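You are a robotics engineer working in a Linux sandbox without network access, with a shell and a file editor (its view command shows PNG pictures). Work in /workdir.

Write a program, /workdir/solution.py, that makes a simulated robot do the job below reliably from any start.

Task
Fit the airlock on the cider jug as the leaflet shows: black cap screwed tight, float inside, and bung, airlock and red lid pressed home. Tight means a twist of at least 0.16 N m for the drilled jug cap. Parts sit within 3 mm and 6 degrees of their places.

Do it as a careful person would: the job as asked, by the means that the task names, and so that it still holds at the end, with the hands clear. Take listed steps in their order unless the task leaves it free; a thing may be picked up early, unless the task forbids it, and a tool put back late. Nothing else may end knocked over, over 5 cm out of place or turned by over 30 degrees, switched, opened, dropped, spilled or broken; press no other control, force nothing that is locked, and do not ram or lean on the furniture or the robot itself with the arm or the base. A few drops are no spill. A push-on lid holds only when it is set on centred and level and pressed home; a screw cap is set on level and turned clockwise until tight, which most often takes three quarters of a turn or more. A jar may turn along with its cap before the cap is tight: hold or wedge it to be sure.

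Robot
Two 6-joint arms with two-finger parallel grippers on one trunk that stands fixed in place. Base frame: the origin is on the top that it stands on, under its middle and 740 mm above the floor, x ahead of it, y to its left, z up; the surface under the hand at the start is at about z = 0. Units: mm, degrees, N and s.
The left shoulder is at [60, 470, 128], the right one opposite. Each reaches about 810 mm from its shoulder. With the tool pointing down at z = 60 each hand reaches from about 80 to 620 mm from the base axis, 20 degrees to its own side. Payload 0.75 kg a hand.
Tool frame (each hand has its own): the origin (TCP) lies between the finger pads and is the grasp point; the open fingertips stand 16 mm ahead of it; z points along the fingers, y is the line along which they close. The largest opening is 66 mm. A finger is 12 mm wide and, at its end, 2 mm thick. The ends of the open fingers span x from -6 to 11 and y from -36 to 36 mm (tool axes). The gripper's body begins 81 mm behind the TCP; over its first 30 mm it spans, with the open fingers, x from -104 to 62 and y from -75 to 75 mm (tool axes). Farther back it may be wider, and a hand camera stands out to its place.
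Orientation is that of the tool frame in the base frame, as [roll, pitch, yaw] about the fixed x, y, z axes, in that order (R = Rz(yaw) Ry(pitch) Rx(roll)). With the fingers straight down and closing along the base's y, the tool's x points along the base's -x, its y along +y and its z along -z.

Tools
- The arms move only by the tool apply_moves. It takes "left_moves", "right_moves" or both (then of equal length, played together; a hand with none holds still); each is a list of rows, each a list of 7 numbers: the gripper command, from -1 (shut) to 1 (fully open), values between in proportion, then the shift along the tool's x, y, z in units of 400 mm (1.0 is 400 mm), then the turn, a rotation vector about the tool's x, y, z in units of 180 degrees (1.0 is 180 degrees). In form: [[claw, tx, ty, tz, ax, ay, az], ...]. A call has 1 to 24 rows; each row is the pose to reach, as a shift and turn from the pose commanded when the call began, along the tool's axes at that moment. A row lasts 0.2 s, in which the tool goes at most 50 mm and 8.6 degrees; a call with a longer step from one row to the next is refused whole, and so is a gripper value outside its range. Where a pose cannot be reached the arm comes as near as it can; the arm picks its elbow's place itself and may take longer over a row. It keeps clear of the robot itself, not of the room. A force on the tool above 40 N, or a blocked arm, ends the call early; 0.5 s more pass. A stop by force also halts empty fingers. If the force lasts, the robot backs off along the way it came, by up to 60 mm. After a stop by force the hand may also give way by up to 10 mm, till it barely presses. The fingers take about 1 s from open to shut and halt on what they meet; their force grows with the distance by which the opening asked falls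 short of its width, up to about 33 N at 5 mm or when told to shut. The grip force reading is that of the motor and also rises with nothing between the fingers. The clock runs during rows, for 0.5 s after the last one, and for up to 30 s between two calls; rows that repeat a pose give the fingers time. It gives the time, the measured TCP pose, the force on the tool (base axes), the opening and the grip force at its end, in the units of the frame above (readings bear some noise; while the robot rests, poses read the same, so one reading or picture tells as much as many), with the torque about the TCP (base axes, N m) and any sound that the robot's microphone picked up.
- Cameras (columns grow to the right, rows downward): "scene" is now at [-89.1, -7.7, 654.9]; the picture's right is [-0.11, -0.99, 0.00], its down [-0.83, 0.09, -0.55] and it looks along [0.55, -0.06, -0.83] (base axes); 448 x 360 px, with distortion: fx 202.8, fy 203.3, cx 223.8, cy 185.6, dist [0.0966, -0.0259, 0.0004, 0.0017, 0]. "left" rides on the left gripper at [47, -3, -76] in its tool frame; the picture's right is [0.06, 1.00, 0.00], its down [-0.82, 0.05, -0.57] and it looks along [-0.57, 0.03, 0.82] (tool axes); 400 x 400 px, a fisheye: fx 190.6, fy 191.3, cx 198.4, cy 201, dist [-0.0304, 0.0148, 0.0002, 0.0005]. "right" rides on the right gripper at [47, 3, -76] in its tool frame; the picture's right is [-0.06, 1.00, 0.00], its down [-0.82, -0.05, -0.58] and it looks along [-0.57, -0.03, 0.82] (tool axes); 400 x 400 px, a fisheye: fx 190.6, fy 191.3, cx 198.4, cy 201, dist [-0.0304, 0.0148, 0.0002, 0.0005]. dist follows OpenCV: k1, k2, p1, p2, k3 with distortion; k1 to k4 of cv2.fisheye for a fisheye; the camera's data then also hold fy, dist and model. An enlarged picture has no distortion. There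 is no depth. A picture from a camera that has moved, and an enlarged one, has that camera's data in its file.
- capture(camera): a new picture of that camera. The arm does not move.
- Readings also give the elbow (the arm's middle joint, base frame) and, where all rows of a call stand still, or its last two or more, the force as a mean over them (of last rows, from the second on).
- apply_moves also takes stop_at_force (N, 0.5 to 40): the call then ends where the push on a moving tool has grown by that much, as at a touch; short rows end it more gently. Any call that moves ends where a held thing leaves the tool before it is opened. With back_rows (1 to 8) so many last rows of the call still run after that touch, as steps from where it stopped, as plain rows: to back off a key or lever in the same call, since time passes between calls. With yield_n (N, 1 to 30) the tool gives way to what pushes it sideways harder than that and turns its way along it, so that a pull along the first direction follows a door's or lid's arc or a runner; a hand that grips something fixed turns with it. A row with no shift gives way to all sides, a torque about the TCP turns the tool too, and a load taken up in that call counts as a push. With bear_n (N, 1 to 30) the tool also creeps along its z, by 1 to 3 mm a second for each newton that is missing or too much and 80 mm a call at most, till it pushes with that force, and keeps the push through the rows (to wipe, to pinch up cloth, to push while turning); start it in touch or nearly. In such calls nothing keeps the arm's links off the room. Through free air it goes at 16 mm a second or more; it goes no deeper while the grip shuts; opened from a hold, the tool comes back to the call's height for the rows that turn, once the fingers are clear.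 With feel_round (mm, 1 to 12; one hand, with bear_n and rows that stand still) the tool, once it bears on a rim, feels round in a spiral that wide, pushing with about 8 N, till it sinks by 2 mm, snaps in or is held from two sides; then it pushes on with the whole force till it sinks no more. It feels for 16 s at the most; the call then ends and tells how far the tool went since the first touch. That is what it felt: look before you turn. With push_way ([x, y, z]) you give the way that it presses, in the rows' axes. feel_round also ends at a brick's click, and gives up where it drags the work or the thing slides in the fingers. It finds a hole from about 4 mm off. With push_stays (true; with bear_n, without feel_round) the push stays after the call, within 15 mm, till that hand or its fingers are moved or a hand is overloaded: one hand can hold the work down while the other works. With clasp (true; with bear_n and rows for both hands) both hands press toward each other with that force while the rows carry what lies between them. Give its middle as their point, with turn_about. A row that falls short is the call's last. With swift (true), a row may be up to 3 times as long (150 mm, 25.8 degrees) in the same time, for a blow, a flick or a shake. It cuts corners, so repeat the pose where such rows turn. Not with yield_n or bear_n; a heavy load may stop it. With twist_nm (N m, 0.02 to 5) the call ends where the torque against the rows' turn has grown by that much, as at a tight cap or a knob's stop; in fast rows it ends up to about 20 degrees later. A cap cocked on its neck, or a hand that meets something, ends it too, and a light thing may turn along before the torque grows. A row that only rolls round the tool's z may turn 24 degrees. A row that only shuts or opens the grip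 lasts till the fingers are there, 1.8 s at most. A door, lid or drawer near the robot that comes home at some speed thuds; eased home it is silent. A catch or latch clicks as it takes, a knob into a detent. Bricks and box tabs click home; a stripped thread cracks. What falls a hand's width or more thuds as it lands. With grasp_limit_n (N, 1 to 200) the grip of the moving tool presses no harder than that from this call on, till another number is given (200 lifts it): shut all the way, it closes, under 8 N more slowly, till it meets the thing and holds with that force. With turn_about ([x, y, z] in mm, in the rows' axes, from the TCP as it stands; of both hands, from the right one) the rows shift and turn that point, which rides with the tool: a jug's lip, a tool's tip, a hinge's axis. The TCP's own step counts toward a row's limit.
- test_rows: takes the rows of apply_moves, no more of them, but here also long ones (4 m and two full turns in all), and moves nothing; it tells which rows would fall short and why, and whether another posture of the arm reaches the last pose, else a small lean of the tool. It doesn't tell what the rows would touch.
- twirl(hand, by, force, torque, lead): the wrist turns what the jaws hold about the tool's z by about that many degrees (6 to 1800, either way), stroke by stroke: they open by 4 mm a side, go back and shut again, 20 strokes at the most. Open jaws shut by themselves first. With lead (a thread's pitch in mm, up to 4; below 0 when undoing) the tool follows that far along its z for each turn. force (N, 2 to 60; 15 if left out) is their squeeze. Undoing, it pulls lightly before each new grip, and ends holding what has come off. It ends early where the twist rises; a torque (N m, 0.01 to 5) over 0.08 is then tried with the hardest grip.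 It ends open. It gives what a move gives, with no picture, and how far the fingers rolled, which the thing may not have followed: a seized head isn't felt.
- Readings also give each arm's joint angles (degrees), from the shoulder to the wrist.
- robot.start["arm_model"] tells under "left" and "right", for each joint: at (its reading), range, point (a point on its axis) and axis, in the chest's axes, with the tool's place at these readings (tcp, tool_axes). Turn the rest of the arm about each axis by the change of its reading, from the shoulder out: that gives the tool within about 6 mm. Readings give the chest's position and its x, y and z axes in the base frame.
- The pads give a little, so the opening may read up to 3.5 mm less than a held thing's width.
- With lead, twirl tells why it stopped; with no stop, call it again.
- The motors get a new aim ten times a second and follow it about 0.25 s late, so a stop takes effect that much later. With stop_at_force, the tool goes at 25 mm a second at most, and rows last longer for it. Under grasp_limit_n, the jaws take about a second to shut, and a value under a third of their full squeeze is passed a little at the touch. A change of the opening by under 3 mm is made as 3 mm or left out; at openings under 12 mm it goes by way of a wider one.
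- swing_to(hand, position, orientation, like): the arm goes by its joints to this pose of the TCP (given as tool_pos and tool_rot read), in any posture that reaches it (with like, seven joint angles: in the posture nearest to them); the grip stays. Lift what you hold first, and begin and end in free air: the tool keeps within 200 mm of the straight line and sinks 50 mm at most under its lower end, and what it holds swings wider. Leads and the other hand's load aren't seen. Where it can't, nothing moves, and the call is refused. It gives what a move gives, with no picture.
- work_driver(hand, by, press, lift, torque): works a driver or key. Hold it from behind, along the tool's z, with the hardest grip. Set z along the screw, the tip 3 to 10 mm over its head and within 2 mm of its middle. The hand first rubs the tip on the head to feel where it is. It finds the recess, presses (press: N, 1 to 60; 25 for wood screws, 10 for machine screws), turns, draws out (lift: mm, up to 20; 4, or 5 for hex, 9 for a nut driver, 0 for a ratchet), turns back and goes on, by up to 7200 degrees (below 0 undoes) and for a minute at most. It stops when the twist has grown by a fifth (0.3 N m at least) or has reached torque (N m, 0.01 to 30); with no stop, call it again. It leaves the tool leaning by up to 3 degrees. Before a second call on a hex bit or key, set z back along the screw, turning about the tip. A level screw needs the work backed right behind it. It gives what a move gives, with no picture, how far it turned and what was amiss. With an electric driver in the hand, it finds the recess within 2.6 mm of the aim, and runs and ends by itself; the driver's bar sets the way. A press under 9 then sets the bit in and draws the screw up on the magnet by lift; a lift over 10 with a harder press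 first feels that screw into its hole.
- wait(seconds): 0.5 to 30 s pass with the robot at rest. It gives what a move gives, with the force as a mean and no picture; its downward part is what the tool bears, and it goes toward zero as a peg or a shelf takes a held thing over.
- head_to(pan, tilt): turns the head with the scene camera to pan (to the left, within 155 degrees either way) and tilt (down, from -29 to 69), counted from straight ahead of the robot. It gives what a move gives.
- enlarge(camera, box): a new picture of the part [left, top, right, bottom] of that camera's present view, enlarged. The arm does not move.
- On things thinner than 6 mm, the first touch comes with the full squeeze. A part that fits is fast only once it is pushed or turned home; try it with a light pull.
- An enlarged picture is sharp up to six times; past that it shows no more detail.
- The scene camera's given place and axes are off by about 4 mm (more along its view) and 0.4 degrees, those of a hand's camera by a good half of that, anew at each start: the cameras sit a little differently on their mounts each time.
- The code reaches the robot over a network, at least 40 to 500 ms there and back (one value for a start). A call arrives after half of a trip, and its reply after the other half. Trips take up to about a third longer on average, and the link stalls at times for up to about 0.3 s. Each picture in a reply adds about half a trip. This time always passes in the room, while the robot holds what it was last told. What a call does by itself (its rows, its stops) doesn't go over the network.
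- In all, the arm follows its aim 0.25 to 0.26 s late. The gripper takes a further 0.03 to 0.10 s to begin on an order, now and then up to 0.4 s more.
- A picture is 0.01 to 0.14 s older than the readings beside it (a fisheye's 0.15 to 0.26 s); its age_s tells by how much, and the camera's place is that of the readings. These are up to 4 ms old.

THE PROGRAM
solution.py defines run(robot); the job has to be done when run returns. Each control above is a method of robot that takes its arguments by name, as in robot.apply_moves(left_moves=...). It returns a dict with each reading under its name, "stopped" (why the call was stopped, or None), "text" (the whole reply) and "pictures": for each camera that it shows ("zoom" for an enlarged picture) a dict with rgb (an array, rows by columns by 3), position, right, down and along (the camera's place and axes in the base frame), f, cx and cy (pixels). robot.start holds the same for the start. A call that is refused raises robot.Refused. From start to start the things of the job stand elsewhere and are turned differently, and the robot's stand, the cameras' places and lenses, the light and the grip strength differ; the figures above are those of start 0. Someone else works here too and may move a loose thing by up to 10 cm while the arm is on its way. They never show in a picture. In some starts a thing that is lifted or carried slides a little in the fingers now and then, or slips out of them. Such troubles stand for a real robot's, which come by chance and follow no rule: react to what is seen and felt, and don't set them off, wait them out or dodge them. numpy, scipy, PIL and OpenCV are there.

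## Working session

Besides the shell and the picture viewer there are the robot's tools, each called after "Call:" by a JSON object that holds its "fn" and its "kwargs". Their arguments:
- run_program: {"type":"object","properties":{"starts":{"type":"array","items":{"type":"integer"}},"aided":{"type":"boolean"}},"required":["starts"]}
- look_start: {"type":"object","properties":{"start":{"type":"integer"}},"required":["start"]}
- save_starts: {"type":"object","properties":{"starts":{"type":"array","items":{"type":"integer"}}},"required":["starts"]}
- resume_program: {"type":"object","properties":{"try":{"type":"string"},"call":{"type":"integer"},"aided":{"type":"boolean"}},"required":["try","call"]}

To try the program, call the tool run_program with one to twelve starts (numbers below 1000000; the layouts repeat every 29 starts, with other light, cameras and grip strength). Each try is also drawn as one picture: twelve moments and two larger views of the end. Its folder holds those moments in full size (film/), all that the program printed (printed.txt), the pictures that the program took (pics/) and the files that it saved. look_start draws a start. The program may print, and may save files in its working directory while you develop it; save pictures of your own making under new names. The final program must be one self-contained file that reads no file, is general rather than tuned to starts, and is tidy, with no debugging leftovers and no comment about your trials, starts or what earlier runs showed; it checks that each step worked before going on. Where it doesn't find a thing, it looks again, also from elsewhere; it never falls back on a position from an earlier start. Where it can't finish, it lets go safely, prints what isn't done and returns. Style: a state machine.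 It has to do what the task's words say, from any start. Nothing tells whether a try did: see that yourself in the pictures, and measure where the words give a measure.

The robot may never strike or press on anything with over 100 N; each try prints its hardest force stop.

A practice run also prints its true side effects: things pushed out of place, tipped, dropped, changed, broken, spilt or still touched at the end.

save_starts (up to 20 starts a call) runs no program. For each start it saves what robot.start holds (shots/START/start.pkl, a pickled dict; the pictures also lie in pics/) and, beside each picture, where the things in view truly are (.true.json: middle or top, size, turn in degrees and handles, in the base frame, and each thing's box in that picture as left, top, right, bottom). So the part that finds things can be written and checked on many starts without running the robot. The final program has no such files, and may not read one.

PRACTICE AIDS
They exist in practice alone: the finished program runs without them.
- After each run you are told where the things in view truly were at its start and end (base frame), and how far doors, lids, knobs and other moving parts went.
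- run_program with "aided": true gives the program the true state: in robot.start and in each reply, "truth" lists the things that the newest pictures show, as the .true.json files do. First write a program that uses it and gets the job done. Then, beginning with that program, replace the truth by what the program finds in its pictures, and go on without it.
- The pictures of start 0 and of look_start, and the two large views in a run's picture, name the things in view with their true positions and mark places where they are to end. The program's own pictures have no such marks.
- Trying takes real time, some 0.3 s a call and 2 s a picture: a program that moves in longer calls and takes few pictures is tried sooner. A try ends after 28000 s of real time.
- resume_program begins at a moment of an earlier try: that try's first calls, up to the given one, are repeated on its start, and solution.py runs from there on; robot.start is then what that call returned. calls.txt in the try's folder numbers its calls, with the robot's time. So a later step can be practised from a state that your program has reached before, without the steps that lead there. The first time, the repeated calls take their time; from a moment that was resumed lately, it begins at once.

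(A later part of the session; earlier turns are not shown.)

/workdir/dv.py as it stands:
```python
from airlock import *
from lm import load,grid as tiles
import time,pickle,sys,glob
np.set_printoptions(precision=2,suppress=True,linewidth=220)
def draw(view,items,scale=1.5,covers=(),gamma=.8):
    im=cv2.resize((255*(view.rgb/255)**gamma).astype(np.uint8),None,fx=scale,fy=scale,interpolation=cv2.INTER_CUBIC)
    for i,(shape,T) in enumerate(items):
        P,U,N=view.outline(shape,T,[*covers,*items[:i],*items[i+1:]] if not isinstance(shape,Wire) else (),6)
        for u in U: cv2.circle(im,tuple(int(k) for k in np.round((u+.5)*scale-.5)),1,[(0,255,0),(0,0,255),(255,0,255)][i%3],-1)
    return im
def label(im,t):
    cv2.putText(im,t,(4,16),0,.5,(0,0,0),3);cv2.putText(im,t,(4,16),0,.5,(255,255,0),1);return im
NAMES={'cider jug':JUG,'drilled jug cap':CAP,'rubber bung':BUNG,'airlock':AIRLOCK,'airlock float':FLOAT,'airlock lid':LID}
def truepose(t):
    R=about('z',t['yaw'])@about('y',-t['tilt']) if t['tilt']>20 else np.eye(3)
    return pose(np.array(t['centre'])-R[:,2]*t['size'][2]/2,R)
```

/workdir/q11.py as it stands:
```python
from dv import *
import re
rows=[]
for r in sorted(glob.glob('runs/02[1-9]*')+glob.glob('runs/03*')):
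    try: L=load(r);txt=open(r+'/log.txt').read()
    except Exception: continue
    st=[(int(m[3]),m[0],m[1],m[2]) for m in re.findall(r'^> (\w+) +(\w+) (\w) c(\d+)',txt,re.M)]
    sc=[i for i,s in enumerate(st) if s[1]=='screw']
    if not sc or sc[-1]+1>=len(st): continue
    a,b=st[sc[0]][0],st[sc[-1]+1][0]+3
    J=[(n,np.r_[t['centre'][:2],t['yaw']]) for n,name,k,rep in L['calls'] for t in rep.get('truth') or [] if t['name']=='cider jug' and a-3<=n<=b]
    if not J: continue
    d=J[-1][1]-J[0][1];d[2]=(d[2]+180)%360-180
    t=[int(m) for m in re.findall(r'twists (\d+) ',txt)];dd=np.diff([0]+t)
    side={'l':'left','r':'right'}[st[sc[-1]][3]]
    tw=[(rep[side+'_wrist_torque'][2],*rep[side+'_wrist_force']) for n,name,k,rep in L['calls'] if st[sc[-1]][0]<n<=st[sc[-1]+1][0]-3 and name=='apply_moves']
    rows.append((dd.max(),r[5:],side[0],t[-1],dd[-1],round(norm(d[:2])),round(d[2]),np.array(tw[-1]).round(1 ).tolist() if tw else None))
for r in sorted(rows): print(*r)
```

Call:
{"fn": "run_program", "kwargs": {"starts": [3001,3002,3003,3004,3005,3006,3007,3008,3009,3010,3011,3012], "aided": false}}

```text
start 3001: the program ran to its end; ended at 493 s after 463 calls; force stops 0; side effects: none; picture: runs/032_start3001/film.png
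truly, at the start (base frame, mm): cider jug middle [369.0, 113.0, 116.0], turned 3.0 degrees; airlock float middle [234.0, -110.0, 18.0], turned 131.0 degrees; drilled jug cap middle [264.0, -45.0, 8.0], turned -157.0 degrees; rubber bung middle [265.0, 218.0, 13.0], turned -130.0 degrees; airlock middle [408.0, -47.0, 18.0], turned 67.0 degrees; airlock lid middle [415.0, -169.0, 7.0], turned 29.0 degrees; airlock block middle [250.0, -220.0, 13.0], turned -90.0 degrees; leaflet middle [605.0, 146.0, 133.0], turned -85.0 degrees
truly, at the end (base frame, mm): cider jug middle [369.0, 113.0, 116.0], turned -1.0 degrees; airlock float middle [371.0, 114.0, 301.0], turned 124.0 degrees; drilled jug cap middle [369.0, 113.0, 227.0], turned -169.0 degrees; rubber bung middle [369.0, 113.0, 238.0], turned 144.0 degrees; airlock middle [369.0, 113.0, 282.0], turned -106.0 degrees; airlock lid middle [369.0, 113.0, 326.0], turned 19.0 degrees
pick: the bung is not where it was
The airlock is fitted.

start 3002: the program ran to its end; ended at 496 s after 372 calls; force stops 0; side effects: none; picture: runs/032_start3002/film.png
truly, at the start (base frame, mm): cider jug middle [247.0, 96.0, 116.0], turned -18.0 degrees; airlock float middle [246.0, -280.0, 18.0], turned 152.0 degrees; drilled jug cap middle [88.0, 212.0, 8.0], turned -139.0 degrees; rubber bung middle [355.0, 268.0, 13.0], turned 16.0 degrees; airlock middle [271.0, -46.0, 18.0], turned -3.0 degrees; airlock lid middle [517.0, -68.0, 7.0], turned -93.0 degrees; leaflet middle [540.0, 263.0, 133.0], turned -95.0 degrees; scrumpy bottle middle [670.0, -550.0, 125.0], turned -101.0 degrees
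truly, at the end (base frame, mm): cider jug middle [247.0, 97.0, 116.0], turned -26.0 degrees; drilled jug cap middle [247.0, 97.0, 227.0], turned -50.0 degrees; rubber bung middle [247.0, 97.0, 238.0], turned -41.0 degrees; airlock middle [247.0, 97.0, 282.0], turned -124.0 degrees; airlock lid middle [247.0, 97.0, 326.0], turned -123.0 degrees
pick: the black cap is not where it was
The airlock is fitted.

start 3003: the program ran to its end; ended at 463 s after 391 calls; force stops 0; side effects: none; picture: runs/032_start3003/film.png
truly, at the start (base frame, mm): cider jug middle [321.0, 67.0, 116.0], turned 168.0 degrees; airlock float middle [232.0, -262.0, 18.0], turned 177.0 degrees; drilled jug cap middle [138.0, 290.0, 8.0], turned -71.0 degrees; rubber bung middle [292.0, 326.0, 13.0], turned 108.0 degrees; airlock middle [68.0, 144.0, 18.0], turned 4.0 degrees; airlock lid middle [202.0, -11.0, 7.0], turned -10.0 degrees; leaflet middle [482.0, 425.0, 133.0], turned -78.0 degrees; scrumpy bottle middle [570.0, -550.0, 125.0], turned -101.0 degrees; scrumpy bottle middle [590.0, -450.0, 125.0], turned -76.0 degrees
truly, at the end (base frame, mm): cider jug middle [322.0, 67.0, 116.0], turned 159.0 degrees; airlock float middle [322.0, 68.0, 301.0], turned -93.0 degrees; drilled jug cap middle [322.0, 67.0, 227.0], turned -178.0 degrees; rubber bung middle [322.0, 67.0, 238.0], turned 8.0 degrees; airlock middle [322.0, 67.0, 282.0], turned 114.0 degrees; airlock lid middle [322.0, 67.0, 326.0], turned -39.0 degrees; leaflet middle [482.0, 425.0, 133.0], turned -78.0 degrees; scrumpy bottle middle [570.0, -550.0, 125.0], turned -101.0 degrees
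The airlock is fitted.

start 3004: the program ran to its end; ended at 407 s after 354 calls; force stops 0; side effects: none; picture: runs/032_start3004/film.png
truly, at the start (base frame, mm): cider jug middle [369.0, 131.0, 116.0], turned 117.0 degrees; airlock float middle [227.0, -181.0, 18.0], turned -100.0 degrees; drilled jug cap middle [181.0, 173.0, 8.0], turned -69.0 degrees; rubber bung middle [352.0, 408.0, 13.0], turned 47.0 degrees; airlock middle [309.0, -172.0, 18.0], turned 78.0 degrees; airlock lid middle [390.0, -149.0, 7.0], turned -115.0 degrees; airlock block middle [250.0, -20.0, 13.0], turned -90.0 degrees; scrumpy bottle middle [670.0, -450.0, 125.0], turned -101.0 degrees
truly, at the end (base frame, mm): cider jug middle [368.0, 132.0, 116.0], turned 107.0 degrees; airlock float middle [369.0, 133.0, 301.0], turned -91.0 degrees; drilled jug cap middle [368.0, 132.0, 227.0], turned -118.0 degrees; rubber bung middle [368.0, 132.0, 238.0], turned 70.0 degrees; airlock middle [368.0, 132.0, 282.0], turned -87.0 degrees; airlock lid middle [368.0, 132.0, 326.0], turned -115.0 degrees
The airlock is fitted.

start 3005: the program ran to its end; ended at 450 s after 424 calls; force stops 0; side effects: none; picture: runs/032_start3005/film.png
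truly, at the start (base frame, mm): cider jug middle [339.0, -64.0, 116.0], turned -104.0 degrees; airlock float middle [227.0, 43.0, 18.0], turned 54.0 degrees; drilled jug cap middle [116.0, 5.0, 8.0], turned -7.0 degrees; rubber bung middle [152.0, 143.0, 13.0], turned 98.0 degrees; airlock middle [219.0, -382.0, 18.0], turned -135.0 degrees; airlock lid middle [159.0, -98.0, 7.0], turned -120.0 degrees; leaflet middle [507.0, 390.0, 133.0], turned -92.0 degrees; airlock block middle [200.0, -220.0, 13.0], turned -90.0 degrees; scrumpy bottle middle [640.0, -550.0, 125.0], turned -76.0 degrees; scrumpy bottle middle [620.0, -650.0, 125.0], turned -101.0 degrees
truly, at the end (base frame, mm): cider jug middle [339.0, -64.0, 116.0], turned -105.0 degrees; airlock float middle [339.0, -63.0, 301.0], turned 102.0 degrees; drilled jug cap middle [339.0, -64.0, 227.0], turned -110.0 degrees; rubber bung middle [339.0, -64.0, 238.0], turned 38.0 degrees; airlock middle [339.0, -64.0, 282.0], turned -107.0 degrees; airlock lid middle [339.0, -64.0, 326.0], turned 171.0 degrees; leaflet middle [507.0, 390.0, 133.0], turned -92.0 degrees
pick: the black cap is not where it was
The airlock is fitted.

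start 3006: the program ran to its end; ended at 545 s after 412 calls; force stops 0; side effects: none; picture: runs/032_start3006/film.png
truly, at the start (base frame, mm): cider jug middle [325.0, -22.0, 116.0], turned 15.0 degrees; airlock float middle [186.0, -153.0, 18.0], turned -146.0 degrees; drilled jug cap middle [149.0, 95.0, 8.0], turned 154.0 degrees; rubber bung middle [330.0, 281.0, 13.0], turned -140.0 degrees; airlock middle [91.0, -137.0, 18.0], turned -133.0 degrees; airlock lid middle [345.0, -231.0, 7.0], turned -61.0 degrees; airlock block middle [250.0, -220.0, 13.0], turned -90.0 degrees; leaflet middle [556.0, 165.0, 133.0], turned -89.0 degrees
truly, at the end (base frame, mm): cider jug middle [324.0, -21.0, 116.0], turned 14.0 degrees; airlock float middle [325.0, -19.0, 301.0], turned -111.0 degrees; drilled jug cap middle [324.0, -21.0, 227.0], turned 103.0 degrees; rubber bung middle [324.0, -21.0, 238.0], turned -136.0 degrees; airlock middle [324.0, -21.0, 282.0], turned -126.0 degrees; airlock lid middle [324.0, -21.0, 326.0], turned -107.0 degrees
The airlock is fitted.

start 3007: the program ran to its end; ended at 497 s after 420 calls; force stops 0; side effects: none; picture: runs/032_start3007/film.png
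truly, at the start (base frame, mm): cider jug middle [261.0, 58.0, 116.0], turned 6.0 degrees; airlock float middle [184.0, -352.0, 18.0], turned -57.0 degrees; drilled jug cap middle [70.0, 214.0, 8.0], turned 126.0 degrees; rubber bung middle [282.0, 196.0, 13.0], turned 11.0 degrees; airlock middle [105.0, 61.0, 18.0], turned 82.0 degrees; airlock lid middle [50.0, -103.0, 7.0], turned 172.0 degrees; leaflet middle [548.0, 186.0, 133.0], turned -83.0 degrees; scrumpy bottle middle [640.0, -500.0, 125.0], turned -76.0 degrees; scrumpy bottle middle [620.0, -600.0, 125.0], turned -101.0 degrees; airlock block middle [200.0, -170.0, 13.0], turned -90.0 degrees
truly, at the end (base frame, mm): cider jug middle [260.0, 57.0, 116.0], turned -7.0 degrees; drilled jug cap middle [260.0, 57.0, 227.0], turned 73.0 degrees; rubber bung middle [260.0, 57.0, 238.0], turned 52.0 degrees; airlock middle [260.0, 57.0, 282.0], turned -177.0 degrees; airlock lid middle [260.0, 57.0, 326.0], turned -88.0 degrees
The airlock is fitted.

start 3008: the program ran to its end; ended at 623 s after 428 calls; force stops 0; side effects: none; picture: runs/032_start3008/film.png
truly, at the start (base frame, mm): cider jug middle [386.0, 78.0, 116.0], turned 16.0 degrees; airlock float middle [355.0, -54.0, 18.0], turned 4.0 degrees; drilled jug cap middle [192.0, 76.0, 8.0], turned -146.0 degrees; rubber bung middle [193.0, 220.0, 13.0], turned 93.0 degrees; airlock middle [277.0, -109.0, 18.0], turned -99.0 degrees; airlock lid middle [348.0, -181.0, 7.0], turned 74.0 degrees; airlock block middle [250.0, -220.0, 13.0], turned -90.0 degrees; leaflet middle [630.0, 162.0, 133.0], turned -93.0 degrees
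truly, at the end (base frame, mm): cider jug middle [384.0, 79.0, 116.0], turned 12.0 degrees; airlock float middle [384.0, 79.0, 301.0], turned -47.0 degrees; drilled jug cap middle [384.0, 79.0, 227.0], turned -179.0 degrees; rubber bung middle [384.0, 79.0, 238.0], turned -54.0 degrees; airlock middle [384.0, 79.0, 282.0], turned -113.0 degrees; airlock lid middle [384.0, 79.0, 326.0], turned 94.0 degrees
pick: the bung is not where it was
The airlock is fitted.

start 3009: the program ran to its end; ended at 455 s after 378 calls; force stops 0; side effects: none; picture: runs/032_start3009/film.png
truly, at the start (base frame, mm): cider jug middle [333.0, 111.0, 116.0], turned -84.0 degrees; airlock float middle [315.0, -172.0, 18.0], turned 13.0 degrees; drilled jug cap middle [68.0, 182.0, 8.0], turned -135.0 degrees; rubber bung middle [415.0, 236.0, 13.0], turned 51.0 degrees; airlock middle [163.0, 26.0, 18.0], turned 35.0 degrees; airlock lid middle [93.0, -103.0, 7.0], turned -61.0 degrees; leaflet middle [568.0, 376.0, 133.0], turned -85.0 degrees; scrumpy bottle middle [620.0, -550.0, 125.0], turned -101.0 degrees; scrumpy bottle middle [640.0, -450.0, 125.0], turned -76.0 degrees
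truly, at the end (base frame, mm): cider jug middle [333.0, 111.0, 116.0], turned -94.0 degrees; airlock float middle [332.0, 110.0, 301.0], turned 14.0 degrees; drilled jug cap middle [333.0, 111.0, 227.0], turned -175.0 degrees; rubber bung middle [333.0, 111.0, 238.0], turned 61.0 degrees; airlock middle [333.0, 111.0, 282.0], turned -103.0 degrees; airlock lid middle [333.0, 111.0, 326.0], turned 39.0 degrees
The airlock is fitted.

start 3010: the program ran to its end; ended at 458 s after 362 calls; force stops 0; side effects: none; picture: runs/032_start3010/film.png
truly, at the start (base frame, mm): cider jug middle [377.0, -375.0, 116.0], turned -166.0 degrees; airlock float middle [397.0, -134.0, 18.0], turned -133.0 degrees; drilled jug cap middle [151.0, 149.0, 8.0], turned -166.0 degrees; rubber bung middle [340.0, -50.0, 13.0], turned 180.0 degrees; airlock middle [399.0, 101.0, 18.0], turned 97.0 degrees; airlock lid middle [217.0, 61.0, 7.0], turned -1.0 degrees; airlock block middle [250.0, -220.0, 13.0], turned -90.0 degrees; leaflet middle [647.0, 274.0, 133.0], turned -86.0 degrees
truly, at the end (base frame, mm): cider jug middle [377.0, -374.0, 116.0], turned -176.0 degrees; airlock float middle [378.0, -375.0, 301.0], turned -83.0 degrees; drilled jug cap middle [377.0, -374.0, 227.0], turned 96.0 degrees; rubber bung middle [377.0, -374.0, 238.0], turned -39.0 degrees; airlock middle [377.0, -374.0, 282.0], turned -170.0 degrees; airlock lid middle [377.0, -374.0, 326.0], turned -131.0 degrees
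pick: the bung is not where it was
The airlock is fitted.

start 3011: the program ran to its end; ended at 502 s after 386 calls; force stops 0; side effects: none; picture: runs/032_start3011/film.png
truly, at the start (base frame, mm): cider jug middle [190.0, 18.0, 116.0], turned 64.0 degrees; airlock float middle [305.0, -136.0, 18.0], turned 115.0 degrees; drilled jug cap middle [327.0, 153.0, 8.0], turned -52.0 degrees; rubber bung middle [100.0, 225.0, 13.0], turned -127.0 degrees; airlock middle [357.0, -227.0, 18.0], turned 111.0 degrees; airlock lid middle [270.0, -282.0, 7.0], turned 40.0 degrees; airlock block middle [150.0, -220.0, 13.0], turned -90.0 degrees; leaflet middle [531.0, 224.0, 133.0], turned -82.0 degrees
truly, at the end (base frame, mm): cider jug middle [191.0, 18.0, 116.0], turned 62.0 degrees; airlock float middle [191.0, 19.0, 301.0], turned 63.0 degrees; drilled jug cap middle [191.0, 18.0, 227.0], turned -16.0 degrees; rubber bung middle [191.0, 18.0, 238.0], turned -31.0 degrees; airlock middle [191.0, 18.0, 282.0], turned -116.0 degrees; airlock lid middle [191.0, 18.0, 326.0], turned -1.0 degrees; scrumpy bottle middle [570.0, -650.0, 125.0], turned -101.0 degrees
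pick: the black cap is not where it was
The airlock is fitted.

start 3012: the program ran to its end; ended at 514 s after 410 calls; force stops 0; side effects: none; picture: runs/032_start3012/film.png
truly, at the start (base frame, mm): cider jug middle [246.0, 326.0, 116.0], turned 127.0 degrees; airlock float middle [47.0, -95.0, 18.0], turned 84.0 degrees; drilled jug cap middle [200.0, 142.0, 8.0], turned -102.0 degrees; rubber bung middle [321.0, 36.0, 13.0], turned 63.0 degrees; airlock middle [277.0, -355.0, 18.0], turned -80.0 degrees; airlock lid middle [114.0, -299.0, 7.0], turned -121.0 degrees; scrumpy bottle middle [590.0, -500.0, 125.0], turned -76.0 degrees; scrumpy bottle middle [570.0, -600.0, 125.0], turned -101.0 degrees; leaflet middle [557.0, 361.0, 133.0], turned -91.0 degrees
truly, at the end (base frame, mm): cider jug middle [245.0, 326.0, 116.0], turned 127.0 degrees; airlock float middle [246.0, 327.0, 301.0], turned -145.0 degrees; drilled jug cap middle [245.0, 326.0, 227.0], turned -131.0 degrees; rubber bung middle [245.0, 326.0, 238.0], turned -17.0 degrees; airlock middle [245.0, 326.0, 282.0], turned -170.0 degrees; airlock lid middle [245.0, 326.0, 326.0], turned 30.0 degrees; scrumpy bottle middle [570.0, -600.0, 125.0], turned -101.0 degrees
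pick: the bung is not where it was
The airlock is fitted.
```

```bash
cd /workdir; cmp solution.py airlock.py && echo same; ls runs/032_start3002 runs/032_start3002/film; ls runs/032_start3002/pics | tail -14; ls runs/032_start3007/pics | tail -14; sed -n 95,104p runs/032_start3002/calls.txt | cut -c1-260
```

```text
same
runs/032_start3002:
calls.txt
film
film.png
pics
printed.txt
solution.py

runs/032_start3002/film:
00_0s.png
01_35s.png
02_64s.png
03_96s.png
04_151s.png
05_232s.png
06_259s.png
07_290s.png
08_312s.png
09_334s.png
10_412s.png
11_496s.png
373_zoom.json
373_zoom.png
375_zoom.json
375_zoom.png
376_zoom.json
376_zoom.png
378_zoom.json
378_zoom.png
386_zoom.json
386_zoom.png
387_zoom.json
387_zoom.png
408_zoom.json
408_zoom.png
430_scene.json
430_scene.png
432_zoom.json
432_zoom.png
433_zoom.json
433_zoom.png
435_zoom.json
435_zoom.png
440_zoom.json
440_zoom.png
441_zoom.json
441_zoom.png
459_zoom.json
459_zoom.png
95 121.6 s apply_moves
96 127.7 s apply_moves
97 131.0 s apply_moves
98 131.2 s enlarge
99 132.8 s apply_moves
100 134.0 s apply_moves
101 135.1 s apply_moves
102 136.3 s apply_moves
103 138.2 s apply_moves
104 139.7 s apply_moves
```

View /workdir/runs/032_start3002/film.png

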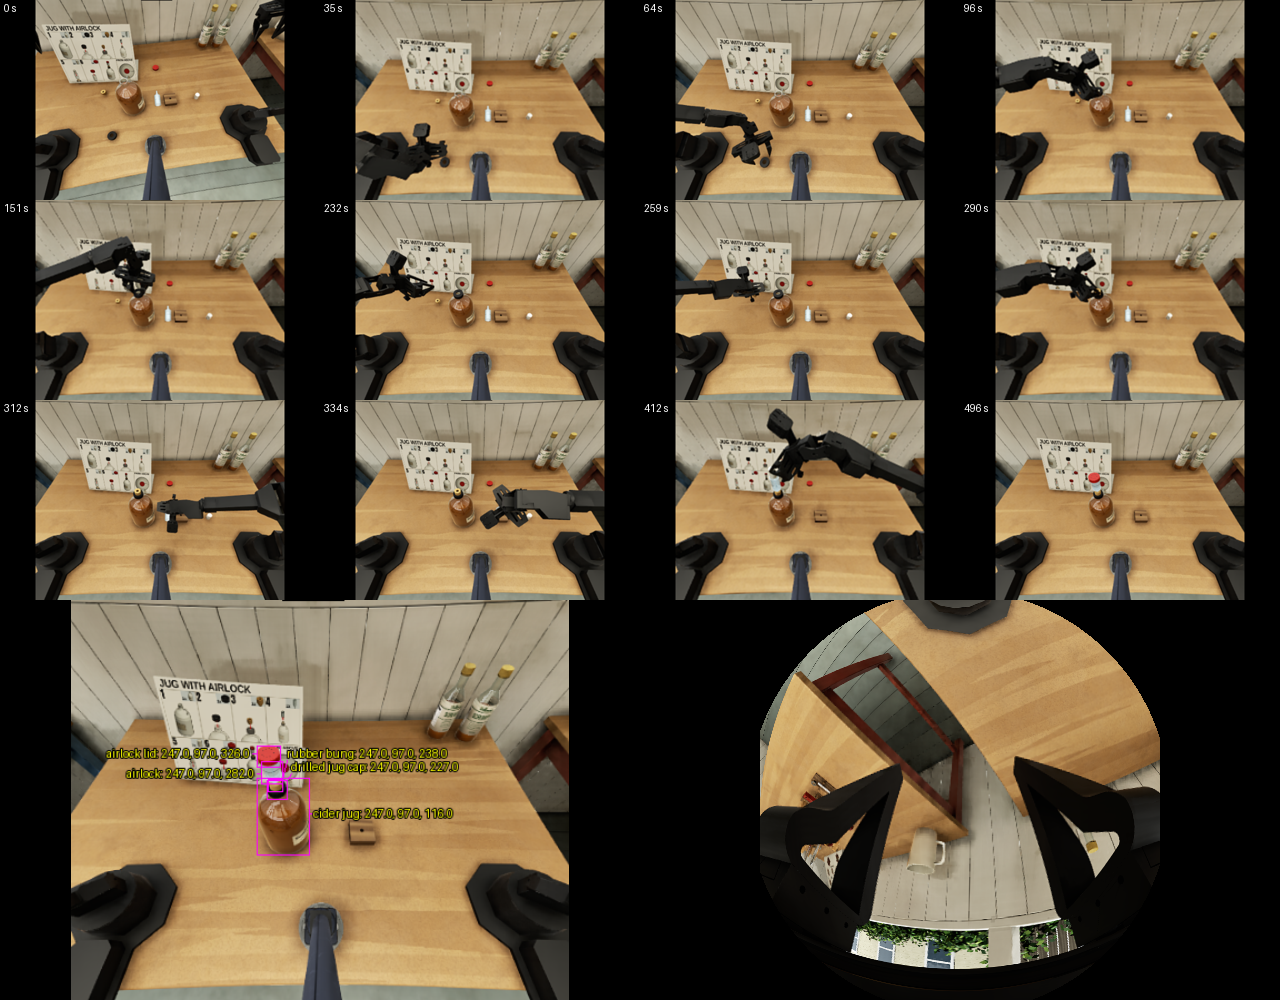

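```bash
cd /workdir; python3 - <<'EOF'
import glob,cv2,numpy as np
rows=[]
for s in (3002,3007):
    fs=sorted(glob.glob(f'runs/032_start{s}/pics/*_zoom.png'))
    pick=fs[-14:-5:2]+fs[-5:-4]+fs[-1:] if 0 else fs[-12:]
    ims=[]
    for f in pick:
        im=cv2.resize(cv2.imread(f),(220,220));cv2.putText(im,f'{s} {f[-12:-9]}',(3,14),0,.45,(0,255,255),1);ims.append(im)
    rows+= [np.hstack(ims[:6]),np.hstack(ims[6:])]
cv2.imwrite('pics/m.png',np.vstack(rows))
EOF
python3 q11.py | grep 031_
```

```text
8 031_start223 r 49 5 1 -11 [0.8, -0.2, -8.5, 11.0]
9 031_start230 l 49 9 1 -10 [0.9, -5.9, 3.2, 12.3]
11 031_start221 r 49 10 0 0 [0.8, -0.4, -6.1, 11.3]
11 031_start222 r 49 11 0 0 [0.7, -2.7, -10.0, 11.7]
11 031_start224 l 49 3 0 -1 [0.7, 3.0, -7.2, 11.9]
12 031_start244 r 49 8 2 -3 [0.7, -2.3, -6.3, 10.5]
21 031_start227 l 49 1 2 -10 [0.6, -2.4, 4.2, 9.6]
22 031_start225 l 49 21 0 -1 [0.8, -3.6, 0.7, 9.1]
22 031_start226 r 48 19 1 0 [0.7, 2.6, -1.0, 14.4]
22 031_start228 l 49 18 0 -8 [0.6, -0.6, -1.9, 9.3]
22 031_start229 r 50 20 0 -5 [0.6, 2.7, 5.8, 13.0]
22 031_start233 l 50 20 0 -3 [0.6, -0.3, -2.1, 9.7]
```

View /workdir/pics/m.png

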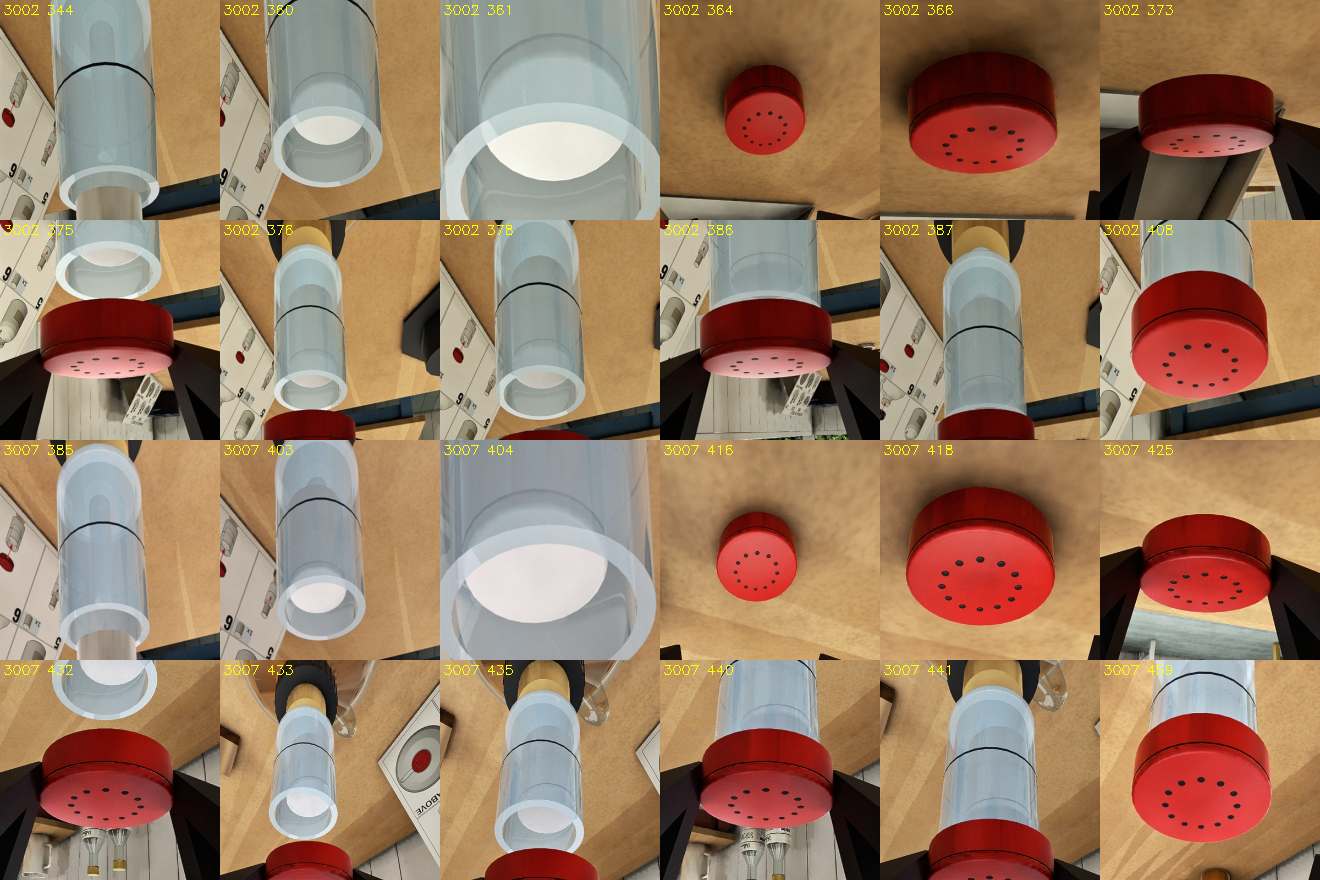

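Call:
{"fn": "run_program", "kwargs": {"starts": [3013,3014,3015,3016,3017,3018,3019,3020,3021], "aided": false}}

```text
start 3013: the program ran to its end; ended at 594 s after 429 calls; force stops 0; side effects: none; picture: runs/033_start3013/film.png
truly, at the start (base frame, mm): cider jug middle [169.0, -128.0, 116.0], turned -175.0 degrees; airlock float middle [317.0, -51.0, 18.0], turned 12.0 degrees; drilled jug cap middle [221.0, 112.0, 8.0], turned 109.0 degrees; rubber bung middle [301.0, -103.0, 13.0], turned 108.0 degrees; airlock middle [375.0, -145.0, 18.0], turned 87.0 degrees; airlock lid middle [364.0, -275.0, 7.0], turned 124.0 degrees; airlock block middle [200.0, -270.0, 13.0], turned -90.0 degrees; leaflet middle [572.0, 115.0, 133.0], turned -80.0 degrees; scrumpy bottle middle [640.0, -600.0, 125.0], turned -76.0 degrees
truly, at the end (base frame, mm): cider jug middle [168.0, -127.0, 116.0], turned -178.0 degrees; airlock float middle [171.0, -128.0, 301.0], turned -42.0 degrees; drilled jug cap middle [168.0, -127.0, 227.0], turned -127.0 degrees; rubber bung middle [168.0, -127.0, 238.0], turned 125.0 degrees; airlock middle [168.0, -127.0, 282.0], turned -117.0 degrees; airlock lid middle [168.0, -127.0, 326.0], turned -139.0 degrees
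pick: the float is not where it was
The airlock is fitted.

start 3014: the program ran to its end; ended at 480 s after 381 calls; force stops 0; side effects: none; picture: runs/033_start3014/film.png
truly, at the start (base frame, mm): cider jug middle [332.0, -14.0, 116.0], turned -162.0 degrees; airlock float middle [260.0, -305.0, 18.0], turned 94.0 degrees; drilled jug cap middle [399.0, 133.0, 8.0], turned 74.0 degrees; rubber bung middle [122.0, 49.0, 13.0], turned 29.0 degrees; airlock middle [475.0, -230.0, 18.0], turned 77.0 degrees; airlock lid middle [56.0, -134.0, 7.0], turned 69.0 degrees; airlock block middle [250.0, -220.0, 13.0], turned -90.0 degrees; leaflet middle [591.0, 222.0, 133.0], turned -102.0 degrees
truly, at the end (base frame, mm): cider jug middle [332.0, -15.0, 116.0], turned -172.0 degrees; airlock float middle [331.0, -13.0, 301.0], turned -163.0 degrees; drilled jug cap middle [332.0, -15.0, 227.0], turned 11.0 degrees; rubber bung middle [332.0, -15.0, 238.0], turned -54.0 degrees; airlock middle [332.0, -15.0, 282.0], turned -151.0 degrees; airlock lid middle [332.0, -15.0, 326.0], turned 159.0 degrees
The airlock is fitted.

start 3015: the program ran to its end; ended at 487 s after 380 calls; force stops 0; side effects: none; picture: runs/033_start3015/film.png
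truly, at the start (base frame, mm): cider jug middle [261.0, -6.0, 116.0], turned 84.0 degrees; airlock float middle [-4.0, -252.0, 18.0], turned 46.0 degrees; drilled jug cap middle [148.0, -64.0, 8.0], turned -69.0 degrees; rubber bung middle [289.0, 122.0, 13.0], turned -156.0 degrees; airlock middle [317.0, -299.0, 18.0], turned 65.0 degrees; airlock lid middle [284.0, -194.0, 7.0], turned -106.0 degrees; leaflet middle [461.0, 305.0, 133.0], turned -95.0 degrees; airlock block middle [150.0, -220.0, 13.0], turned -90.0 degrees; scrumpy bottle middle [590.0, -550.0, 125.0], turned -76.0 degrees; scrumpy bottle middle [570.0, -650.0, 125.0], turned -101.0 degrees
truly, at the end (base frame, mm): cider jug middle [261.0, -6.0, 116.0], turned 84.0 degrees; drilled jug cap middle [261.0, -6.0, 227.0], turned -23.0 degrees; rubber bung middle [261.0, -6.0, 238.0], turned 161.0 degrees; airlock middle [261.0, -6.0, 282.0], turned -126.0 degrees; airlock lid middle [261.0, -6.0, 326.0], turned -146.0 degrees; scrumpy bottle middle [570.0, -650.0, 125.0], turned -101.0 degrees
carry: the jug is not where it was
The airlock is fitted.

start 3016: the program ran to its end; ended at 410 s after 371 calls; force stops 0; side effects: none; picture: runs/033_start3016/film.png
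truly, at the start (base frame, mm): cider jug middle [387.0, 188.0, 116.0], turned 100.0 degrees; airlock float middle [357.0, -224.0, 18.0], turned 42.0 degrees; drilled jug cap middle [92.0, 63.0, 8.0], turned -71.0 degrees; rubber bung middle [268.0, 137.0, 13.0], turned -5.0 degrees; airlock middle [158.0, -282.0, 18.0], turned 76.0 degrees; airlock lid middle [167.0, 106.0, 7.0], turned 0.0 degrees; airlock block middle [200.0, -120.0, 13.0], turned -90.0 degrees; leaflet middle [591.0, 428.0, 133.0], turned -91.0 degrees
truly, at the end (base frame, mm): cider jug middle [387.0, 188.0, 116.0], turned 98.0 degrees; airlock float middle [387.0, 186.0, 301.0], turned 74.0 degrees; drilled jug cap middle [387.0, 188.0, 227.0], turned 28.0 degrees; rubber bung middle [387.0, 188.0, 238.0], turned -47.0 degrees; airlock middle [387.0, 188.0, 282.0], turned -86.0 degrees; airlock lid middle [387.0, 188.0, 326.0], turned -20.0 degrees
The airlock is fitted.

start 3017: the program ran to its end; ended at 605 s after 390 calls; force stops 0; side effects: none; picture: runs/033_start3017/film.png
truly, at the start (base frame, mm): cider jug middle [323.0, 226.0, 116.0], turned -66.0 degrees; airlock float middle [349.0, -230.0, 18.0], turned 119.0 degrees; drilled jug cap middle [332.0, -29.0, 8.0], turned -14.0 degrees; rubber bung middle [129.0, -106.0, 13.0], turned -95.0 degrees; airlock middle [243.0, -36.0, 18.0], turned -72.0 degrees; airlock lid middle [293.0, -358.0, 7.0], turned -168.0 degrees; leaflet middle [554.0, 332.0, 133.0], turned -83.0 degrees; airlock block middle [200.0, -220.0, 13.0], turned -90.0 degrees; scrumpy bottle middle [640.0, -550.0, 125.0], turned -76.0 degrees; scrumpy bottle middle [620.0, -650.0, 125.0], turned -101.0 degrees
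truly, at the end (base frame, mm): cider jug middle [324.0, 228.0, 116.0], turned -76.0 degrees; airlock float middle [326.0, 228.0, 301.0], turned 147.0 degrees; drilled jug cap middle [324.0, 228.0, 227.0], turned -88.0 degrees; rubber bung middle [324.0, 228.0, 238.0], turned 17.0 degrees; airlock middle [324.0, 228.0, 282.0], turned 115.0 degrees; airlock lid middle [324.0, 228.0, 326.0], turned 129.0 degrees
pick: the red lid is not where it was
The airlock is fitted.

start 3018: the program ran to its end; ended at 482 s after 362 calls; force stops 0; side effects: none; picture: runs/033_start3018/film.png
truly, at the start (base frame, mm): cider jug middle [227.0, 29.0, 116.0], turned -30.0 degrees; airlock float middle [383.0, -295.0, 18.0], turned 93.0 degrees; drilled jug cap middle [313.0, 171.0, 8.0], turned -130.0 degrees; rubber bung middle [242.0, 161.0, 13.0], turned -126.0 degrees; airlock middle [391.0, -50.0, 18.0], turned 152.0 degrees; airlock lid middle [344.0, -128.0, 7.0], turned 171.0 degrees; airlock block middle [250.0, -170.0, 13.0], turned -90.0 degrees; leaflet middle [583.0, 253.0, 133.0], turned -88.0 degrees
truly, at the end (base frame, mm): cider jug middle [228.0, 29.0, 116.0], turned -30.0 degrees; airlock float middle [229.0, 30.0, 301.0], turned 75.0 degrees; drilled jug cap middle [228.0, 29.0, 227.0], turned -85.0 degrees; rubber bung middle [228.0, 29.0, 238.0], turned -92.0 degrees; airlock middle [228.0, 29.0, 282.0], turned -139.0 degrees; airlock lid middle [228.0, 29.0, 326.0], turned 121.0 degrees
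pick: the black cap is not where it was
The airlock is fitted.

start 3019: the program ran to its end; ended at 509 s after 381 calls; force stops 0; side effects: none; picture: runs/033_start3019/film.png
truly, at the start (base frame, mm): cider jug middle [460.0, 28.0, 116.0], turned -165.0 degrees; airlock float middle [198.0, 63.0, 18.0], turned -62.0 degrees; drilled jug cap middle [272.0, 374.0, 8.0], turned -114.0 degrees; rubber bung middle [160.0, 127.0, 13.0], turned 56.0 degrees; airlock middle [142.0, -1.0, 18.0], turned 180.0 degrees; airlock lid middle [415.0, -277.0, 7.0], turned -111.0 degrees; scrumpy bottle middle [670.0, -550.0, 125.0], turned -101.0 degrees
truly, at the end (base frame, mm): cider jug middle [460.0, 28.0, 116.0], turned -165.0 degrees; airlock float middle [459.0, 26.0, 301.0], turned 35.0 degrees; drilled jug cap middle [460.0, 28.0, 227.0], turned 129.0 degrees; rubber bung middle [460.0, 28.0, 238.0], turned 108.0 degrees; airlock middle [460.0, 28.0, 282.0], turned 137.0 degrees; airlock lid middle [460.0, 28.0, 326.0], turned -171.0 degrees
The airlock is fitted.

start 3020: the program ran to its end; ended at 481 s after 428 calls; force stops 0; side effects: none; picture: runs/033_start3020/film.png
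truly, at the start (base frame, mm): cider jug middle [441.0, -160.0, 116.0], turned -167.0 degrees; airlock float middle [219.0, -400.0, 18.0], turned 158.0 degrees; drilled jug cap middle [433.0, 55.0, 8.0], turned 30.0 degrees; rubber bung middle [182.0, 294.0, 13.0], turned 81.0 degrees; airlock middle [249.0, 6.0, 18.0], turned -149.0 degrees; airlock lid middle [344.0, -305.0, 7.0], turned -74.0 degrees; airlock block middle [250.0, -170.0, 13.0], turned -90.0 degrees
truly, at the end (base frame, mm): cider jug middle [442.0, -162.0, 116.0], turned -176.0 degrees; airlock float middle [444.0, -164.0, 301.0], turned 51.0 degrees; drilled jug cap middle [442.0, -162.0, 227.0], turned 31.0 degrees; rubber bung middle [442.0, -162.0, 238.0], turned -80.0 degrees; airlock middle [442.0, -162.0, 282.0], turned 166.0 degrees; airlock lid middle [442.0, -162.0, 326.0], turned -134.0 degrees
The airlock is fitted.

start 3021: the program ran to its end; ended at 507 s after 390 calls; force stops 0; side effects: none; picture: runs/033_start3021/film.png
truly, at the start (base frame, mm): cider jug middle [330.0, -114.0, 116.0], turned -161.0 degrees; airlock float middle [386.0, -265.0, 18.0], turned 150.0 degrees; drilled jug cap middle [301.0, 79.0, 8.0], turned -154.0 degrees; rubber bung middle [447.0, 92.0, 13.0], turned -125.0 degrees; airlock middle [334.0, -287.0, 18.0], turned 87.0 degrees; airlock lid middle [457.0, -298.0, 7.0], turned -6.0 degrees; airlock block middle [250.0, -270.0, 13.0], turned -90.0 degrees; leaflet middle [647.0, 232.0, 133.0], turned -91.0 degrees
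truly, at the end (base frame, mm): cider jug middle [330.0, -114.0, 116.0], turned -161.0 degrees; drilled jug cap middle [330.0, -114.0, 227.0], turned -115.0 degrees; rubber bung middle [330.0, -114.0, 238.0], turned 134.0 degrees; airlock middle [330.0, -114.0, 282.0], turned -135.0 degrees; airlock lid middle [330.0, -114.0, 326.0], turned 63.0 degrees
The airlock is fitted.
```

Call:
{"fn": "run_program", "kwargs": {"starts": [3022,3023,3024,3025,3026,3027,3028,3029], "aided": false}}

```text
start 3022: the program ran to its end; ended at 484 s after 353 calls; force stops 0; side effects: none; picture: runs/034_start3022/film.png
truly, at the start (base frame, mm): cider jug middle [359.0, 108.0, 116.0], turned -147.0 degrees; airlock float middle [163.0, 33.0, 18.0], turned 67.0 degrees; drilled jug cap middle [271.0, 317.0, 8.0], turned -45.0 degrees; rubber bung middle [336.0, 401.0, 13.0], turned -17.0 degrees; airlock middle [92.0, -250.0, 18.0], turned -145.0 degrees; airlock lid middle [357.0, -51.0, 7.0], turned -104.0 degrees; leaflet middle [607.0, 446.0, 133.0], turned -100.0 degrees; scrumpy bottle middle [670.0, -550.0, 125.0], turned -101.0 degrees
truly, at the end (base frame, mm): cider jug middle [359.0, 108.0, 116.0], turned -149.0 degrees; airlock float middle [360.0, 109.0, 301.0], turned 50.0 degrees; drilled jug cap middle [359.0, 108.0, 227.0], turned 22.0 degrees; rubber bung middle [359.0, 108.0, 238.0], turned -119.0 degrees; airlock middle [359.0, 108.0, 282.0], turned -95.0 degrees; airlock lid middle [359.0, 108.0, 326.0], turned -154.0 degrees
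The airlock is fitted.

start 3023: the program ran to its end; ended at 574 s after 400 calls; force stops 0; side effects: none; picture: runs/034_start3023/film.png
truly, at the start (base frame, mm): cider jug middle [363.0, 101.0, 116.0], turned -25.0 degrees; airlock float middle [240.0, 97.0, 18.0], turned -143.0 degrees; drilled jug cap middle [186.0, 290.0, 8.0], turned 66.0 degrees; rubber bung middle [106.0, 289.0, 13.0], turned -78.0 degrees; airlock middle [146.0, 138.0, 18.0], turned -121.0 degrees; airlock lid middle [144.0, 7.0, 7.0], turned 67.0 degrees; leaflet middle [549.0, 419.0, 133.0], turned -88.0 degrees; scrumpy bottle middle [670.0, -500.0, 125.0], turned -101.0 degrees
truly, at the end (base frame, mm): cider jug middle [363.0, 101.0, 116.0], turned -25.0 degrees; airlock float middle [361.0, 101.0, 301.0], turned 165.0 degrees; drilled jug cap middle [363.0, 101.0, 227.0], turned 162.0 degrees; rubber bung middle [363.0, 101.0, 238.0], turned -173.0 degrees; airlock middle [363.0, 101.0, 282.0], turned 96.0 degrees; airlock lid middle [363.0, 101.0, 326.0], turned 135.0 degrees; leaflet middle [549.0, 419.0, 133.0], turned -88.0 degrees
The airlock is fitted.

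start 3024: the program ran to its end; ended at 404 s after 357 calls; force stops 0; side effects: none; picture: runs/034_start3024/film.png
truly, at the start (base frame, mm): cider jug middle [356.0, -164.0, 116.0], turned 41.0 degrees; airlock float middle [127.0, -96.0, 18.0], turned 36.0 degrees; drilled jug cap middle [262.0, 139.0, 8.0], turned -102.0 degrees; rubber bung middle [84.0, 174.0, 13.0], turned 103.0 degrees; airlock middle [168.0, 50.0, 18.0], turned -134.0 degrees; airlock lid middle [90.0, -228.0, 7.0], turned -50.0 degrees; airlock block middle [200.0, -70.0, 13.0], turned -90.0 degrees
truly, at the end (base frame, mm): cider jug middle [356.0, -164.0, 116.0], turned 41.0 degrees; airlock float middle [357.0, -165.0, 301.0], turned -70.0 degrees; drilled jug cap middle [356.0, -164.0, 227.0], turned -112.0 degrees; rubber bung middle [356.0, -164.0, 238.0], turned 28.0 degrees; airlock middle [356.0, -164.0, 282.0], turned -76.0 degrees; airlock lid middle [356.0, -164.0, 326.0], turned 8.0 degrees
pick: the float is not where it was
The airlock is fitted.

start 3025: the program ran to its end; ended at 480 s after 381 calls; force stops 0; side effects: none; picture: runs/034_start3025/film.png
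truly, at the start (base frame, mm): cider jug middle [296.0, 18.0, 116.0], turned 78.0 degrees; airlock float middle [257.0, -94.0, 18.0], turned -145.0 degrees; drilled jug cap middle [273.0, 351.0, 8.0], turned 158.0 degrees; rubber bung middle [303.0, 128.0, 13.0], turned 57.0 degrees; airlock middle [185.0, -335.0, 18.0], turned -117.0 degrees; airlock lid middle [78.0, -69.0, 7.0], turned -7.0 degrees; airlock block middle [200.0, -170.0, 13.0], turned -90.0 degrees; leaflet middle [567.0, 221.0, 133.0], turned -79.0 degrees
truly, at the end (base frame, mm): cider jug middle [296.0, 18.0, 116.0], turned 78.0 degrees; drilled jug cap middle [296.0, 18.0, 227.0], turned 38.0 degrees; rubber bung middle [296.0, 18.0, 238.0], turned 97.0 degrees; airlock middle [296.0, 18.0, 282.0], turned -152.0 degrees; airlock lid middle [296.0, 18.0, 326.0], turned -108.0 degrees
The airlock is fitted.

start 3026: the program ran to its end; ended at 433 s after 361 calls; force stops 0; side effects: none; picture: runs/034_start3026/film.png
truly, at the start (base frame, mm): cider jug middle [319.0, 154.0, 116.0], turned 67.0 degrees; airlock float middle [105.0, -284.0, 18.0], turned 46.0 degrees; drilled jug cap middle [125.0, 127.0, 8.0], turned 148.0 degrees; rubber bung middle [107.0, -43.0, 13.0], turned 19.0 degrees; airlock middle [492.0, -299.0, 18.0], turned 58.0 degrees; airlock lid middle [309.0, -138.0, 7.0], turned 60.0 degrees; airlock block middle [250.0, -270.0, 13.0], turned -90.0 degrees; leaflet middle [582.0, 69.0, 133.0], turned -83.0 degrees
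truly, at the end (base frame, mm): cider jug middle [319.0, 154.0, 116.0], turned 65.0 degrees; airlock float middle [320.0, 152.0, 301.0], turned 96.0 degrees; drilled jug cap middle [319.0, 154.0, 227.0], turned 130.0 degrees; rubber bung middle [319.0, 154.0, 238.0], turned 153.0 degrees; airlock middle [319.0, 154.0, 282.0], turned -106.0 degrees; airlock lid middle [319.0, 154.0, 326.0], turned 51.0 degrees
The airlock is fitted.

start 3027: the program ran to its end; ended at 616 s after 467 calls; force stops 0; side effects: none; picture: runs/034_start3027/film.png
truly, at the start (base frame, mm): cider jug middle [430.0, 54.0, 116.0], turned -19.0 degrees; airlock float middle [318.0, -68.0, 18.0], turned 141.0 degrees; drilled jug cap middle [199.0, -136.0, 8.0], turned -67.0 degrees; rubber bung middle [60.0, 140.0, 13.0], turned -144.0 degrees; airlock middle [159.0, 8.0, 18.0], turned 37.0 degrees; airlock lid middle [277.0, -328.0, 7.0], turned -97.0 degrees; airlock block middle [250.0, -220.0, 13.0], turned -90.0 degrees; leaflet middle [630.0, 199.0, 133.0], turned -90.0 degrees
truly, at the end (base frame, mm): cider jug middle [428.0, 53.0, 116.0], turned -20.0 degrees; airlock float middle [429.0, 53.0, 301.0], turned 91.0 degrees; drilled jug cap middle [428.0, 53.0, 227.0], turned -7.0 degrees; rubber bung middle [428.0, 53.0, 238.0], turned -162.0 degrees; airlock middle [428.0, 53.0, 282.0], turned -99.0 degrees; airlock lid middle [428.0, 53.0, 326.0], turned -125.0 degrees
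pick: the black cap is not where it was
The airlock is fitted.

start 3028: the program ran to its end; ended at 562 s after 420 calls; force stops 0; side effects: none; picture: runs/034_start3028/film.png
truly, at the start (base frame, mm): cider jug middle [425.0, -59.0, 116.0], turned 136.0 degrees; airlock float middle [141.0, -211.0, 18.0], turned -169.0 degrees; drilled jug cap middle [197.0, 252.0, 8.0], turned -163.0 degrees; rubber bung middle [105.0, -10.0, 13.0], turned 160.0 degrees; airlock middle [335.0, 85.0, 18.0], turned 15.0 degrees; airlock lid middle [264.0, -15.0, 7.0], turned 46.0 degrees; airlock block middle [250.0, -170.0, 13.0], turned -90.0 degrees; leaflet middle [613.0, 340.0, 133.0], turned -105.0 degrees
truly, at the end (base frame, mm): cider jug middle [429.0, -66.0, 116.0], turned 127.0 degrees; airlock float middle [428.0, -66.0, 301.0], turned -110.0 degrees; drilled jug cap middle [429.0, -66.0, 227.0], turned 119.0 degrees; rubber bung middle [429.0, -66.0, 238.0], turned 70.0 degrees; airlock middle [429.0, -66.0, 282.0], turned 124.0 degrees; airlock lid middle [429.0, -66.0, 326.0], turned 104.0 degrees
The airlock is fitted.

start 3029: the program ran to its end; ended at 399 s after 381 calls; force stops 0; side effects: none; picture: runs/034_start3029/film.png
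truly, at the start (base frame, mm): cider jug middle [374.0, 158.0, 116.0], turned 145.0 degrees; airlock float middle [194.0, -53.0, 18.0], turned -4.0 degrees; drilled jug cap middle [148.0, 185.0, 8.0], turned 124.0 degrees; rubber bung middle [241.0, 210.0, 13.0], turned 82.0 degrees; airlock middle [225.0, 69.0, 18.0], turned -58.0 degrees; airlock lid middle [289.0, -105.0, 7.0], turned 5.0 degrees; leaflet middle [610.0, 319.0, 133.0], turned -90.0 degrees; scrumpy bottle middle [640.0, -500.0, 125.0], turned -76.0 degrees; scrumpy bottle middle [620.0, -600.0, 125.0], turned -101.0 degrees; airlock block middle [200.0, -170.0, 13.0], turned -90.0 degrees
truly, at the end (base frame, mm): cider jug middle [374.0, 158.0, 116.0], turned 145.0 degrees; airlock float middle [376.0, 158.0, 301.0], turned 111.0 degrees; drilled jug cap middle [374.0, 158.0, 227.0], turned -138.0 degrees; rubber bung middle [374.0, 158.0, 238.0], turned 28.0 degrees; airlock middle [374.0, 158.0, 282.0], turned 173.0 degrees; airlock lid middle [374.0, 158.0, 326.0], turned 54.0 degrees
The airlock is fitted.
```

```bash
cd /workdir; cmp solution.py runs/034_start3029/solution.py && echo "solution.py is the tested file"; grep -L "The airlock is fitted" runs/03[234]_*/printed.txt; cat runs/03[234]_*/printed.txt | grep -v "airlock is fitted" | sort | uniq -c; python3 - <<'EOF'
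import glob,cv2,numpy as np
rows=[]
for d in ('033_start3015','033_start3021','034_start3025'):
    fs=sorted(glob.glob(f'runs/{d}/pics/*_zoom.png'))
    ims=[]
    for f in fs[-7:]:
        im=cv2.resize(cv2.imread(f),(210,210));cv2.putText(im,f'{d[-4:]} {f[-12:-9]}',(3,14),0,.45,(0,255,255),1);ims.append(im)
    rows.append(np.hstack(ims))
cv2.imwrite('pics/m.png',np.vstack(rows))
EOF
```

```text
solution.py is the tested file
      1 carry: the jug is not where it was
      5 pick: the black cap is not where it was
      4 pick: the bung is not where it was
      2 pick: the float is not where it was
      1 pick: the red lid is not where it was
```

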